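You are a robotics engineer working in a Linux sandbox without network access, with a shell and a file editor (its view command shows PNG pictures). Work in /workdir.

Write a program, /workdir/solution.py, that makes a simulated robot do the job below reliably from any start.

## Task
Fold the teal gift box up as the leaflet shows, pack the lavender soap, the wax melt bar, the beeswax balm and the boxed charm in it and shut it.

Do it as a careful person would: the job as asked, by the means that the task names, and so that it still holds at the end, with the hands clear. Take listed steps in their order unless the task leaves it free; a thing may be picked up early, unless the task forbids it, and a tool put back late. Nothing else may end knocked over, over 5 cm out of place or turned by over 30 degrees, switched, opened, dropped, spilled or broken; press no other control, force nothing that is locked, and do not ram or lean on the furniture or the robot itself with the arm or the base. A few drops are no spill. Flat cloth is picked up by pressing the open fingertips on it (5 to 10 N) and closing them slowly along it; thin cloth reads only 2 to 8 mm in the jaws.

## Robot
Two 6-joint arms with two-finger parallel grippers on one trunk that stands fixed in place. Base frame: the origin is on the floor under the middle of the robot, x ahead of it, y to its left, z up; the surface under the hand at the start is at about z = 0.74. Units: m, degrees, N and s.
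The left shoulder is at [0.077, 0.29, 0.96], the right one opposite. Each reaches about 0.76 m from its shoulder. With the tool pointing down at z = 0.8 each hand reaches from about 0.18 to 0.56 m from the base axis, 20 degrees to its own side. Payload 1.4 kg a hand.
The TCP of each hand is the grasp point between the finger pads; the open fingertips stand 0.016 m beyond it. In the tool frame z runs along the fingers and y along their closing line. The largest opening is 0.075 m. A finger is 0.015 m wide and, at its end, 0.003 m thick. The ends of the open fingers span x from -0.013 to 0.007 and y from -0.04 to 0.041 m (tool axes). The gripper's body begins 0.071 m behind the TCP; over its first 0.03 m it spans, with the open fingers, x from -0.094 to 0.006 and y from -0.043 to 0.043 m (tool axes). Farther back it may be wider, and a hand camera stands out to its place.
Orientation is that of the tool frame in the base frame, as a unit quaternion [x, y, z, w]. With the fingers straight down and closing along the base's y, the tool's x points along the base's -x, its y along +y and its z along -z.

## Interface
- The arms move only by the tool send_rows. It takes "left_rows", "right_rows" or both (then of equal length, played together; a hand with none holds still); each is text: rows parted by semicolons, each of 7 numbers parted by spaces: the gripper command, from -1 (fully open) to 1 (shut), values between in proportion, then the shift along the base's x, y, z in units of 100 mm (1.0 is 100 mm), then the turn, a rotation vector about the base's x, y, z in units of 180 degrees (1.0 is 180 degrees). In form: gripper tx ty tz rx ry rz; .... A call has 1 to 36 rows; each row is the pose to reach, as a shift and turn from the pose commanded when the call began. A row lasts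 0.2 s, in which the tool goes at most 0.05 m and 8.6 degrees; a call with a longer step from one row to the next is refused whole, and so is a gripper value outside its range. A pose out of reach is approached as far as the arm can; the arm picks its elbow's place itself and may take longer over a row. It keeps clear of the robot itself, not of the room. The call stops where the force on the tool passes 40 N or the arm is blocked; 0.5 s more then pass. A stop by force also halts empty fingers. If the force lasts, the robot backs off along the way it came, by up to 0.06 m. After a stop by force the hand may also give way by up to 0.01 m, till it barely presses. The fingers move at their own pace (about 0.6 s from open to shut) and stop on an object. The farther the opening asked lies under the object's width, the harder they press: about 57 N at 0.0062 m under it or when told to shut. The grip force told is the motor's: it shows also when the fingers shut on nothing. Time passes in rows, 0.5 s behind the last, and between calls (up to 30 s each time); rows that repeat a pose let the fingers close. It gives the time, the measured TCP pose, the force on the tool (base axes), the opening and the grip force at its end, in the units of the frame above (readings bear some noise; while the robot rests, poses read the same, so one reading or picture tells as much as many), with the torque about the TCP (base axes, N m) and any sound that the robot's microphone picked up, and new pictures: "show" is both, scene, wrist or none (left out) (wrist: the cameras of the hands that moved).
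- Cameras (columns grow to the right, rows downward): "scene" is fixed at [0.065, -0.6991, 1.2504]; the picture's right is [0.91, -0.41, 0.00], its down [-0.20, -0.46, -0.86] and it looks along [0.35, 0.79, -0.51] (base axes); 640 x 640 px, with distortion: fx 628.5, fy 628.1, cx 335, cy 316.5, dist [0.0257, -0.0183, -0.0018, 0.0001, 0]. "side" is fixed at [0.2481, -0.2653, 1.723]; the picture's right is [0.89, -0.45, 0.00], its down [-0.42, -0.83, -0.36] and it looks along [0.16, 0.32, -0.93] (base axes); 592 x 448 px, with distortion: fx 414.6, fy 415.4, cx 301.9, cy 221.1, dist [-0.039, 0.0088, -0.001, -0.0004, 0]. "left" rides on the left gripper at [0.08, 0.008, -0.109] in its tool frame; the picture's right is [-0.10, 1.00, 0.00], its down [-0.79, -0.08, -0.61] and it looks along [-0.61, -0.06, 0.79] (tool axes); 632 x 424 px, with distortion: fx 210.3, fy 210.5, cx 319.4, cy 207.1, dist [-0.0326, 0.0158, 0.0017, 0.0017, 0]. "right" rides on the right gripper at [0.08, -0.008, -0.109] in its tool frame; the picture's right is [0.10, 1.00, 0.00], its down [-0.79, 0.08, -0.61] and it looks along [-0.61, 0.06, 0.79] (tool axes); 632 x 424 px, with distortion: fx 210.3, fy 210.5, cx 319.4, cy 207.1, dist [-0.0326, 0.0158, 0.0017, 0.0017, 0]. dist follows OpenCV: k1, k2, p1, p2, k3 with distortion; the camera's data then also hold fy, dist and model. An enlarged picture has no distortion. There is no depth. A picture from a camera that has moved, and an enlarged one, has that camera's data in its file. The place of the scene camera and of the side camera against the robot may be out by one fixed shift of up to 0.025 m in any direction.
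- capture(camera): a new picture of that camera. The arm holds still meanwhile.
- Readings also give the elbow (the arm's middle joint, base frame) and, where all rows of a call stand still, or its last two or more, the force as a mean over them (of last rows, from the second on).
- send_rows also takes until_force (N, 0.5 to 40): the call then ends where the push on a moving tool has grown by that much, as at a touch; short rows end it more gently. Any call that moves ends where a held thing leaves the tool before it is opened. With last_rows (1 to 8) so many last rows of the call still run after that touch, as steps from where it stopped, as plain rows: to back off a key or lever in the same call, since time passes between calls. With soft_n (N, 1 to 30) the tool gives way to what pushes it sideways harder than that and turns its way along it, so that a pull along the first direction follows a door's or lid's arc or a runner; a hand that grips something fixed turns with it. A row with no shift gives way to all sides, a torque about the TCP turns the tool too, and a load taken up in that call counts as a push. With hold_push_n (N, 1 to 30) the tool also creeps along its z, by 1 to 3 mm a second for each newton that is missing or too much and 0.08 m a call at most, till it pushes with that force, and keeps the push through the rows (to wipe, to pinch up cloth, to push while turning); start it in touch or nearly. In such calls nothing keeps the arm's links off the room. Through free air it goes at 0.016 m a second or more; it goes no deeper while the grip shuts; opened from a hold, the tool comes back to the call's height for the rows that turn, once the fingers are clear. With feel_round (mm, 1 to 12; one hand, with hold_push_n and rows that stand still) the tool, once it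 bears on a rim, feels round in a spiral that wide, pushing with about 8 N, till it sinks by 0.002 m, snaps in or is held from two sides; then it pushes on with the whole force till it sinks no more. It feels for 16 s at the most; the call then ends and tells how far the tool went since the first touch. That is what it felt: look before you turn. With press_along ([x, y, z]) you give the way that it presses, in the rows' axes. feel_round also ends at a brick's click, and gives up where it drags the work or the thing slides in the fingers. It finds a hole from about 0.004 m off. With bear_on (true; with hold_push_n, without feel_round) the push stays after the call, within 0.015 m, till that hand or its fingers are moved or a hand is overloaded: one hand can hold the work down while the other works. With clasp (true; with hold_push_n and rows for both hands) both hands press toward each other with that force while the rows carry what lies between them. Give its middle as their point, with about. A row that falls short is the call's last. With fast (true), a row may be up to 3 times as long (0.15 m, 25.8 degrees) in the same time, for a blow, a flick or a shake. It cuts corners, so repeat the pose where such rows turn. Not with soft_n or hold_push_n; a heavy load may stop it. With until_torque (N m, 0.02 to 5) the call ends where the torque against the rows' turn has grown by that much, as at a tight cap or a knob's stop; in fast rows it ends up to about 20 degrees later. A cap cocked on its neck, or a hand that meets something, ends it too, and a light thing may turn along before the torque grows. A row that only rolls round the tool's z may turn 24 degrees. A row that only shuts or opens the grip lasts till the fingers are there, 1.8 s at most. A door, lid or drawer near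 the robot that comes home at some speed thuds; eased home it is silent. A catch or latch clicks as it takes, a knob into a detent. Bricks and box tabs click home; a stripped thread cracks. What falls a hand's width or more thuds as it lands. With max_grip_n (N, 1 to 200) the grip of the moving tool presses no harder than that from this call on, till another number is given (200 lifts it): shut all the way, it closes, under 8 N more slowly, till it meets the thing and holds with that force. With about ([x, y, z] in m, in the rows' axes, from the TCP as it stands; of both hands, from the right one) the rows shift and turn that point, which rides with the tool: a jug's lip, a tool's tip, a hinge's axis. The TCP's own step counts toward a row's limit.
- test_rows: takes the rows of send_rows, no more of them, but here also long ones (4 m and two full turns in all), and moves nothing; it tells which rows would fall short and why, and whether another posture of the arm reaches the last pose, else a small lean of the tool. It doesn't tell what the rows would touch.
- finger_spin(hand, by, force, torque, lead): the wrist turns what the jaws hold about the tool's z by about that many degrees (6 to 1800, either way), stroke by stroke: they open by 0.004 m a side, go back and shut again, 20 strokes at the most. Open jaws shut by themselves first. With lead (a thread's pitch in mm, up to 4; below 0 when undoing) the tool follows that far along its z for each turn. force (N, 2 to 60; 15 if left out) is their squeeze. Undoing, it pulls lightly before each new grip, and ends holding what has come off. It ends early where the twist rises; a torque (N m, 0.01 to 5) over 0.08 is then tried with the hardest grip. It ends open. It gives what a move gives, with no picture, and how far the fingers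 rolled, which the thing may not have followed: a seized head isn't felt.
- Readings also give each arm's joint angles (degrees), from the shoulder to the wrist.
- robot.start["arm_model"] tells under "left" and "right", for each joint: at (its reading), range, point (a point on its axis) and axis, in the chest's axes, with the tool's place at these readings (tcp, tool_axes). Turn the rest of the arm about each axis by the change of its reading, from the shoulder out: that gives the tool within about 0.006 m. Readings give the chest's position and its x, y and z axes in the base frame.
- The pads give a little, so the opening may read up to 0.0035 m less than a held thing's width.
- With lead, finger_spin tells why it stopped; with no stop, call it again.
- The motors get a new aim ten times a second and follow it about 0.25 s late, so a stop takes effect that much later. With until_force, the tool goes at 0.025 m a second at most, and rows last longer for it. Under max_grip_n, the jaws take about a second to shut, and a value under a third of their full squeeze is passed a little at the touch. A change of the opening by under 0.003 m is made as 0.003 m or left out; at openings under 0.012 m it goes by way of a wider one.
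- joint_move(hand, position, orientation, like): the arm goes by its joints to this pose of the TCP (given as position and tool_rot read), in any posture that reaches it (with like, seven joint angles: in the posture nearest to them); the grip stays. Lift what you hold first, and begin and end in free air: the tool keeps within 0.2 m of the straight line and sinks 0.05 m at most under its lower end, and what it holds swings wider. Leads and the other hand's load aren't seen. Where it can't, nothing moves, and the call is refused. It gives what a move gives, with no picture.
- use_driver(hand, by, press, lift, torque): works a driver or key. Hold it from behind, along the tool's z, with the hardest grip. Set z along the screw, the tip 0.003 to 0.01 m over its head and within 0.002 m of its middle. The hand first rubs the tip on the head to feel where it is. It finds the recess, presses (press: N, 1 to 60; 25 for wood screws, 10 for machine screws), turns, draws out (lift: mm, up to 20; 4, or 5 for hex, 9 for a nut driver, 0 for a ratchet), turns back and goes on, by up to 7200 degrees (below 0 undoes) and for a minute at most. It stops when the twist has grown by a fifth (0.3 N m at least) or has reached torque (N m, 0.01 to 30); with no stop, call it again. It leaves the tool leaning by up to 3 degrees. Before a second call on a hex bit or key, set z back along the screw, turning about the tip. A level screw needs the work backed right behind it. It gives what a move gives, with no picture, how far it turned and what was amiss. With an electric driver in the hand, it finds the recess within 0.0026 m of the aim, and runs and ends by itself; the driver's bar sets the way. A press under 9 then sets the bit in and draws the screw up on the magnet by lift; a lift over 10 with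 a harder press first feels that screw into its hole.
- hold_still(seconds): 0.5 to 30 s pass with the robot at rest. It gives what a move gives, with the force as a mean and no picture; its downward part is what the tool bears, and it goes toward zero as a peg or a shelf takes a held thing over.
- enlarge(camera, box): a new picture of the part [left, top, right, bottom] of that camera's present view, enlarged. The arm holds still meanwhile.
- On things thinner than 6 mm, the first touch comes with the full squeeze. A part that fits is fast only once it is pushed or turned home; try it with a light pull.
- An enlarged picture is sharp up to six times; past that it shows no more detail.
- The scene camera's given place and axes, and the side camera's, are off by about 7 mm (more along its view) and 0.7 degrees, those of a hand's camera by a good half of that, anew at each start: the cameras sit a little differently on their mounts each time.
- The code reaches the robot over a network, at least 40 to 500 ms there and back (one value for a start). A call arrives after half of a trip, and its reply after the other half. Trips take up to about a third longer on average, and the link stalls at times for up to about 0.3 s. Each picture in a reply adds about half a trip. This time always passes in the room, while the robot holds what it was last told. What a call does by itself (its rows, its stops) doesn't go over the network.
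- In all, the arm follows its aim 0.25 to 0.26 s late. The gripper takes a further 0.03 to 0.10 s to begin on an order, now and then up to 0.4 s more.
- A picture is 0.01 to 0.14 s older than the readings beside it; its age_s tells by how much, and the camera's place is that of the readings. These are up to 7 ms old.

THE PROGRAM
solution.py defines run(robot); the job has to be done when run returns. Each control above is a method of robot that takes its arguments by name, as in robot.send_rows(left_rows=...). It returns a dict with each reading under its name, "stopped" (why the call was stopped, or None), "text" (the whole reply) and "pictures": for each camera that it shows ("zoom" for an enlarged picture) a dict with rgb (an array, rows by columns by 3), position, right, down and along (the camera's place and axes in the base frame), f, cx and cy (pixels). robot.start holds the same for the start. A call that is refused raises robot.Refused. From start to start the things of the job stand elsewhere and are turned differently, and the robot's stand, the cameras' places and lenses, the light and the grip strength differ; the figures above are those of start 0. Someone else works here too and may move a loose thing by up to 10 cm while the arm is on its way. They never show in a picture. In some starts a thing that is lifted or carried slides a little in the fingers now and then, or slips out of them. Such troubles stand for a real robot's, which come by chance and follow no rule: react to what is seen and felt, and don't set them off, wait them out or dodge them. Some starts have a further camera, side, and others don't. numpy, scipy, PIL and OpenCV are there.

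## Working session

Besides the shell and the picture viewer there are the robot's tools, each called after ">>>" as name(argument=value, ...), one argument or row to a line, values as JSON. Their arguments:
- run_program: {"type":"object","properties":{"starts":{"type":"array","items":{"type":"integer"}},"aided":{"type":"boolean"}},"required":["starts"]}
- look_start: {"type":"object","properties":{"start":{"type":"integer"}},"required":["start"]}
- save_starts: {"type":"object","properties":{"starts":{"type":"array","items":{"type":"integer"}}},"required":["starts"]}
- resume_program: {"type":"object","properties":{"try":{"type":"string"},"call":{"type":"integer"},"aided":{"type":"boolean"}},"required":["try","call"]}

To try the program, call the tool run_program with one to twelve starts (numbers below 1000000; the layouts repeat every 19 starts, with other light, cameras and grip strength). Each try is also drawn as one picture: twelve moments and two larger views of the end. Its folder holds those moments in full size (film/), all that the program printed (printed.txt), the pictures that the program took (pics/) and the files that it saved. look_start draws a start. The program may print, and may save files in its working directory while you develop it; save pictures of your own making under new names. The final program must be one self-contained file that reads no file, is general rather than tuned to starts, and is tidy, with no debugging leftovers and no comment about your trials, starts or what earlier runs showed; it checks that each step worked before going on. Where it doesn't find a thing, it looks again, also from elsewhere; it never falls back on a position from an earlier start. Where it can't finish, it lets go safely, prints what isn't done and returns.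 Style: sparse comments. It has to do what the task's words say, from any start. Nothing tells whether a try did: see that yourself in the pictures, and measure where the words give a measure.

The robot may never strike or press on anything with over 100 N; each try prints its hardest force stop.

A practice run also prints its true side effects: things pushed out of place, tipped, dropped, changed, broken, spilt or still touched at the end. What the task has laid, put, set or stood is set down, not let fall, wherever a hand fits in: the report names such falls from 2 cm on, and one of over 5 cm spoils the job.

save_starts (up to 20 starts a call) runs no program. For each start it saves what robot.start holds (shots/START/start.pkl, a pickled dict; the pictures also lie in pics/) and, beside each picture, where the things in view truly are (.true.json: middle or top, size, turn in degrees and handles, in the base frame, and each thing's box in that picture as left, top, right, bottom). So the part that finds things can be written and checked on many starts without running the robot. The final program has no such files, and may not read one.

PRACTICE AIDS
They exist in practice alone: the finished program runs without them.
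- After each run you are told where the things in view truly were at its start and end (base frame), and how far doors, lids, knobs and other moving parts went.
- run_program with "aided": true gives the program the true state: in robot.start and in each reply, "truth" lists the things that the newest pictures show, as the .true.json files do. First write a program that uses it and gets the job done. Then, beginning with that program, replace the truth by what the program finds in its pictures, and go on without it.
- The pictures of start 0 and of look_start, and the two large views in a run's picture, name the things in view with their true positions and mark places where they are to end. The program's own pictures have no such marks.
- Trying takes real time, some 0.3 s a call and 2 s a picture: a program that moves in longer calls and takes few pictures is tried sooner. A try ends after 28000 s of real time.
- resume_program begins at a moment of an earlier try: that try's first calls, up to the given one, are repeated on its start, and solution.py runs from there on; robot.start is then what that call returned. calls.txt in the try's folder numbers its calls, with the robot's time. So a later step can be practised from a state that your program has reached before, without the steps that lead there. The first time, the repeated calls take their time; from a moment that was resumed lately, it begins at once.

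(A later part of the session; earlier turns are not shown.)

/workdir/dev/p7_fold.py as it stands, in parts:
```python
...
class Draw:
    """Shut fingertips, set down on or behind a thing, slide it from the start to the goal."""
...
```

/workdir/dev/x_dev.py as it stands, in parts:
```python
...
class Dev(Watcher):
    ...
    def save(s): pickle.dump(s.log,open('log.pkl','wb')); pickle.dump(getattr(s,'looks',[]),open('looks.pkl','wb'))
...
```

View /tmp/m.png

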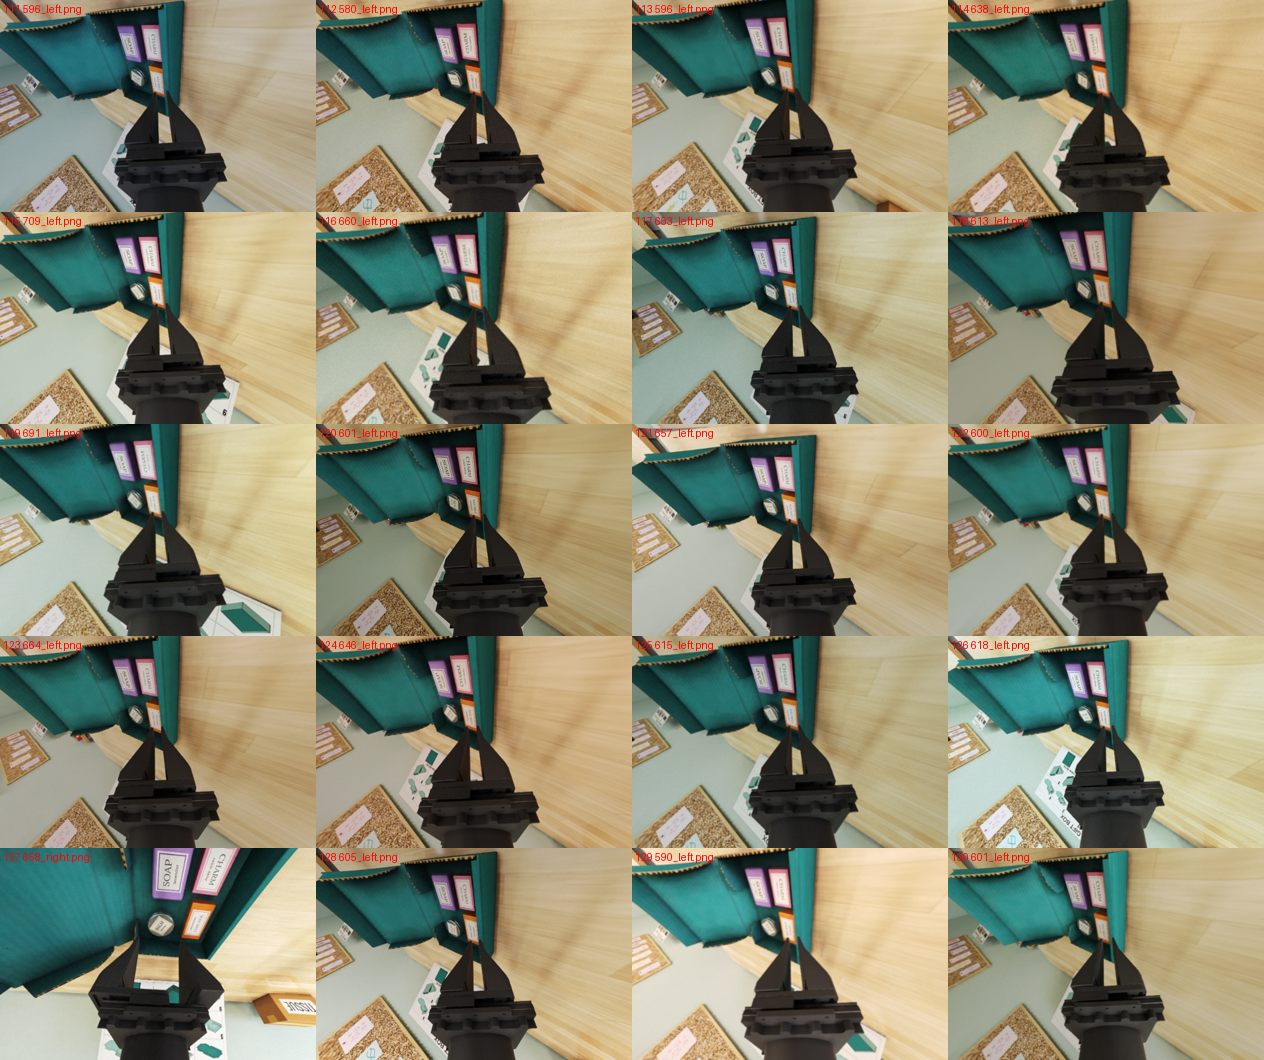

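```bash
cd /workdir; cat > /tmp/seq.py <<'EOF'
import sys,glob,os
from PIL import Image, ImageDraw
W,H=190,127
runs=['091_start115','092_start123','092_start124']
im=Image.new('RGB',(W*10,H*4*3))
for r,run in enumerate(runs):
    ps=sorted(glob.glob(f'/workdir/runs/{run}/pics/*_right.png')+glob.glob(f'/workdir/runs/{run}/pics/*_left.png'),key=lambda p:int(os.path.basename(p).split('_')[0]))
    print(run,len(ps))
    for i,p in enumerate(ps[-48:-8]):
        t=Image.open(p).convert('RGB').resize((W,H)); ImageDraw.Draw(t).text((3,3),run[-3:]+' '+os.path.basename(p)[:-4],fill=(255,0,0))
        im.paste(t,((i%10)*W,(4*r+i//10)*H))
im.save('/tmp/m.png')
EOF
python3 /tmp/seq.py
```

```text
091_start115 135
092_start123 123
092_start124 118
```

View /tmp/m.png

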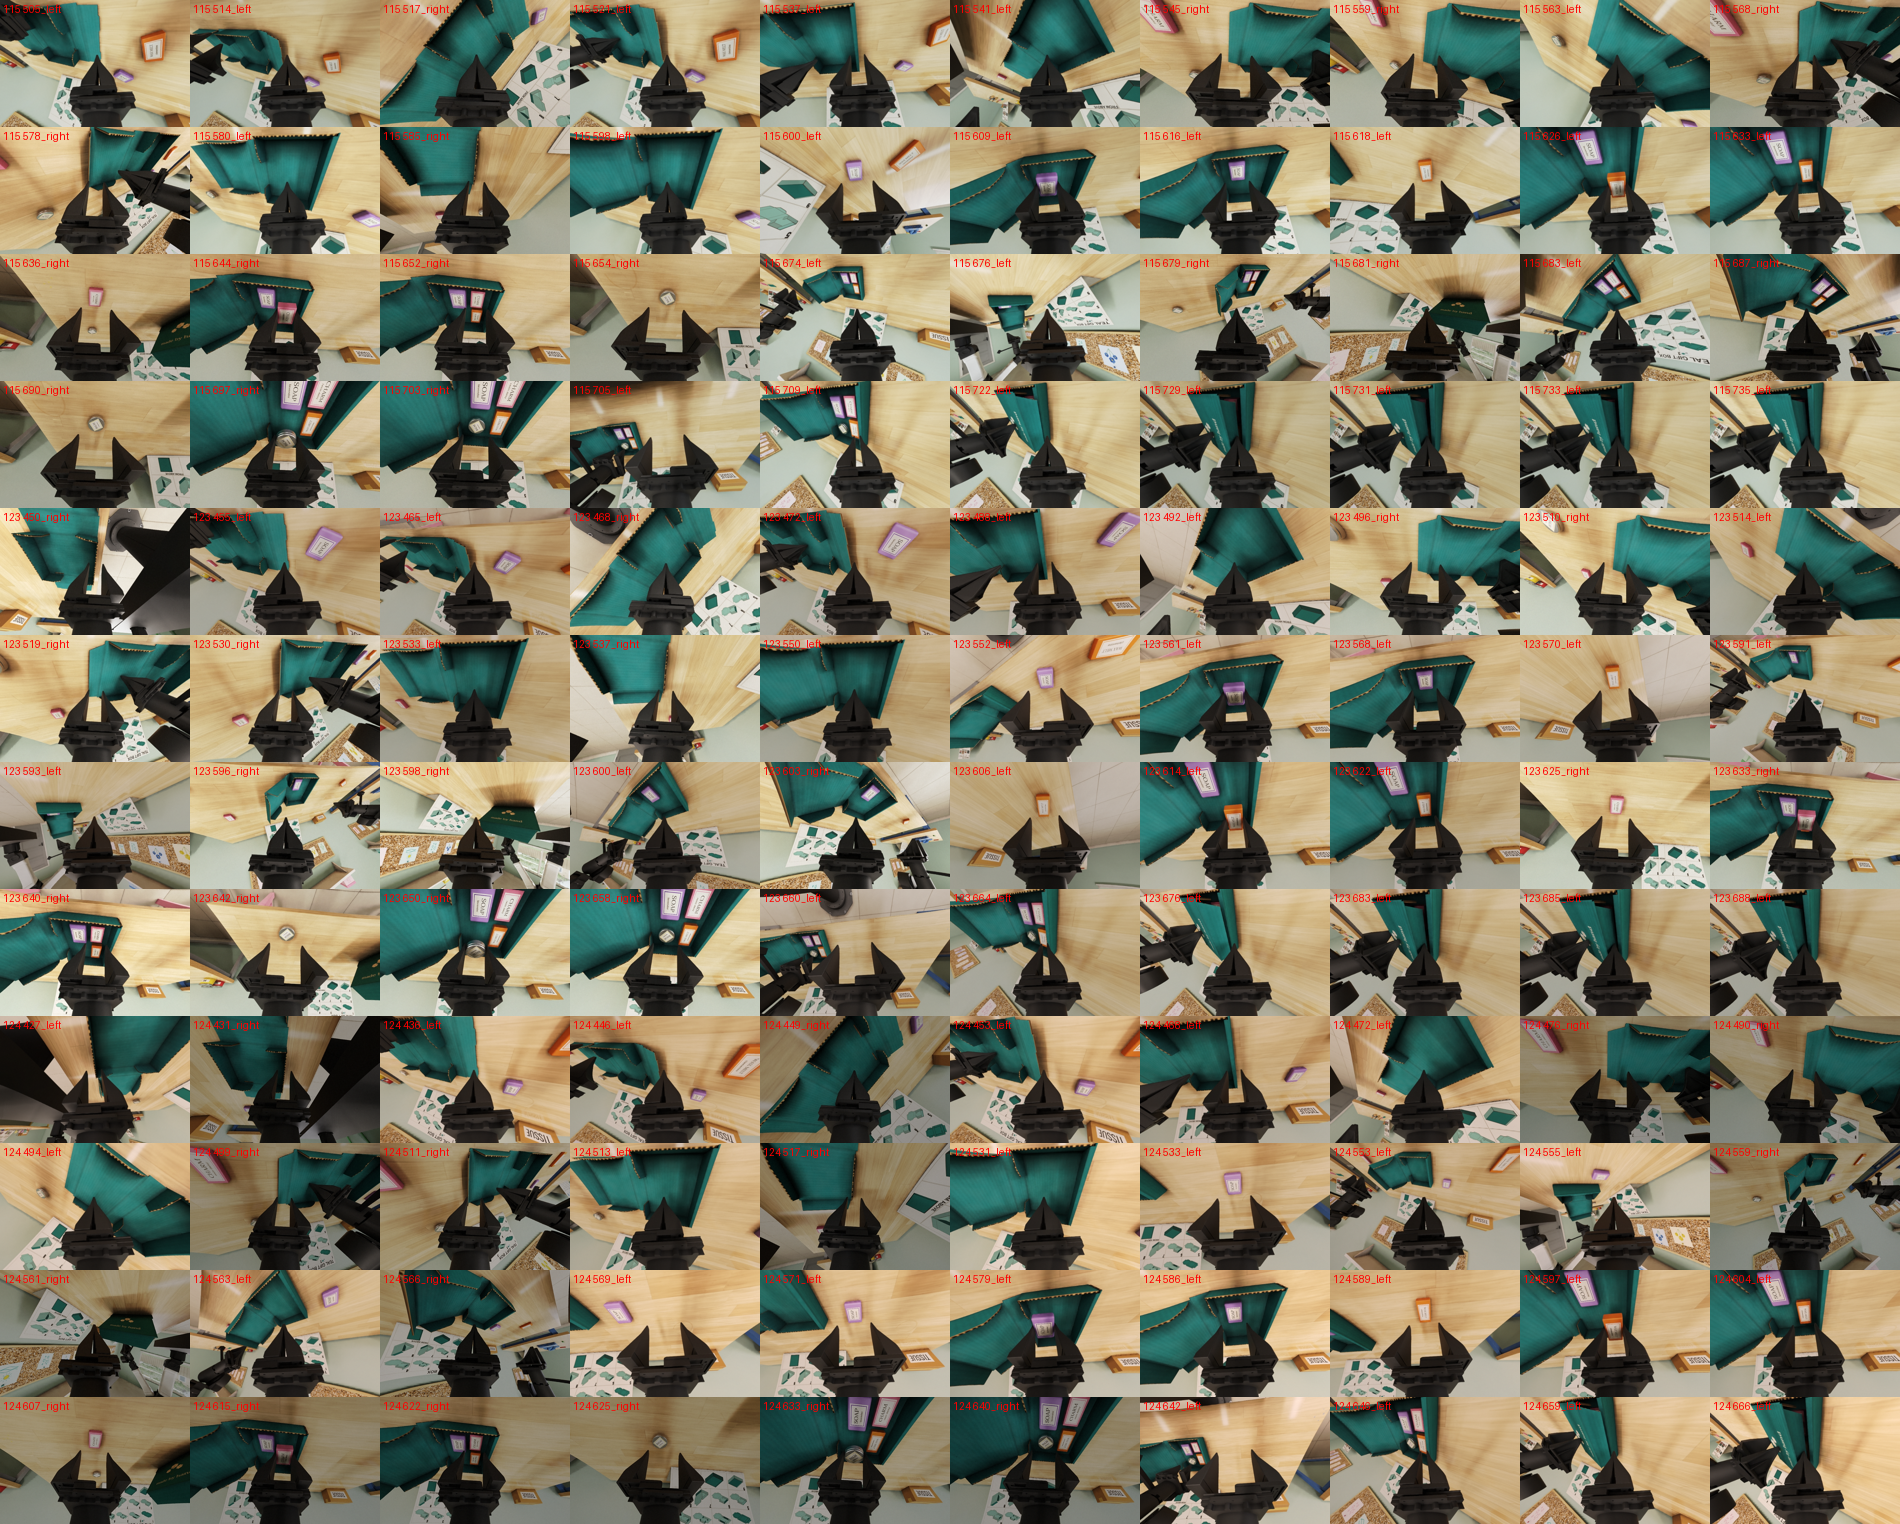

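```bash
cd /workdir; cat > /tmp/seq.py <<'EOF'
import sys,glob,os
from PIL import Image, ImageDraw
W,H=237,159
run='092_start123'
im=Image.new('RGB',(W*6,H*4))
ps=sorted(glob.glob(f'/workdir/runs/{run}/pics/*_right.png')+glob.glob(f'/workdir/runs/{run}/pics/*_left.png'),key=lambda p:int(os.path.basename(p).split('_')[0]))
for i,p in enumerate(ps[2:26]):
    t=Image.open(p).convert('RGB').resize((W,H)); ImageDraw.Draw(t).text((3,3),os.path.basename(p)[:-4],fill=(255,0,0))
    im.paste(t,((i%6)*W,(i//6)*H))
im.save('/tmp/m.png')
EOF
python3 /tmp/seq.py; grep -n -i "truth\|open(\|pickle\|\.save\|imwrite\|debug\|trial\|todo\|aided\|start [0-9]" solution.py; grep -n "print(\|^import\|^from" solution.py; grep -c "^\s*#" solution.py; wc -l solution.py
```

```text
7:import copy
8:import heapq
9:import itertools
10:import re
11:from collections import namedtuple
12:from contextlib import suppress
13:from functools import partial
15:import cv2
16:import numpy as np
17:from scipy.optimize import least_squares
18:from scipy.spatial.transform import Rotation
2267:            print(f'Mishap: {trouble}')
2276:            print('Not done:', ', '.join(step[0] for step in STEPS[number:]))
13
2277 solution.py
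```

View /tmp/m.png

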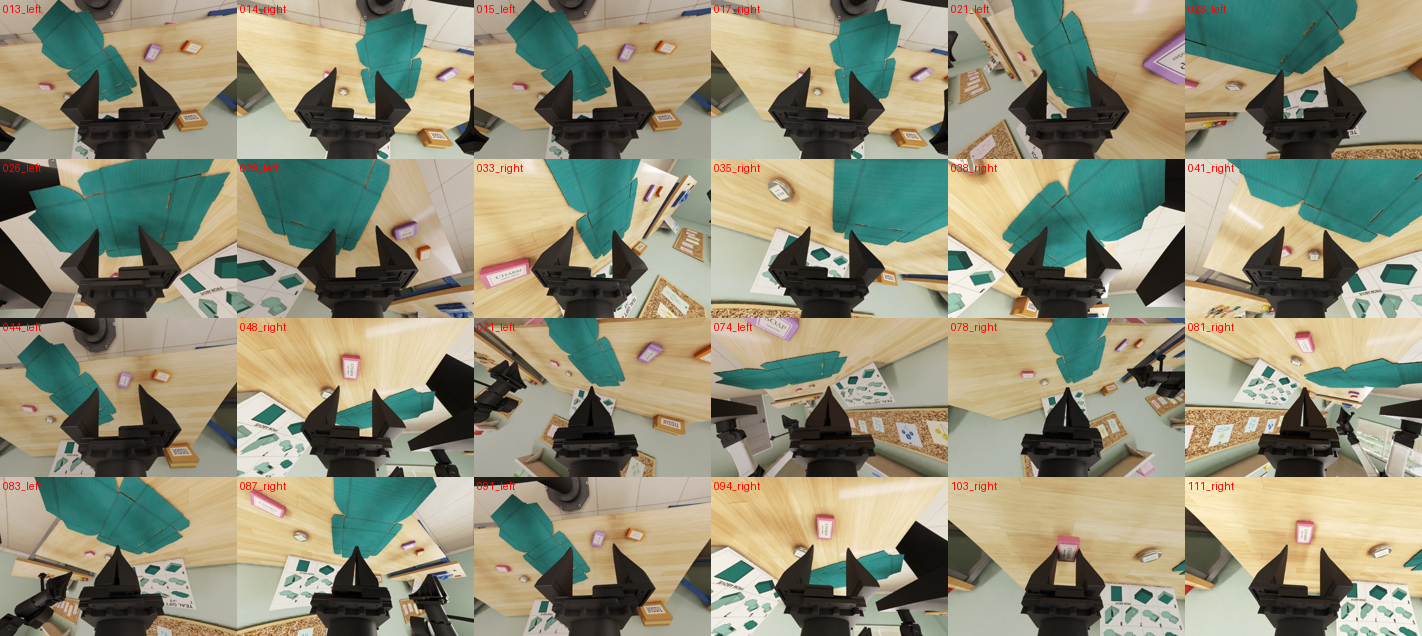

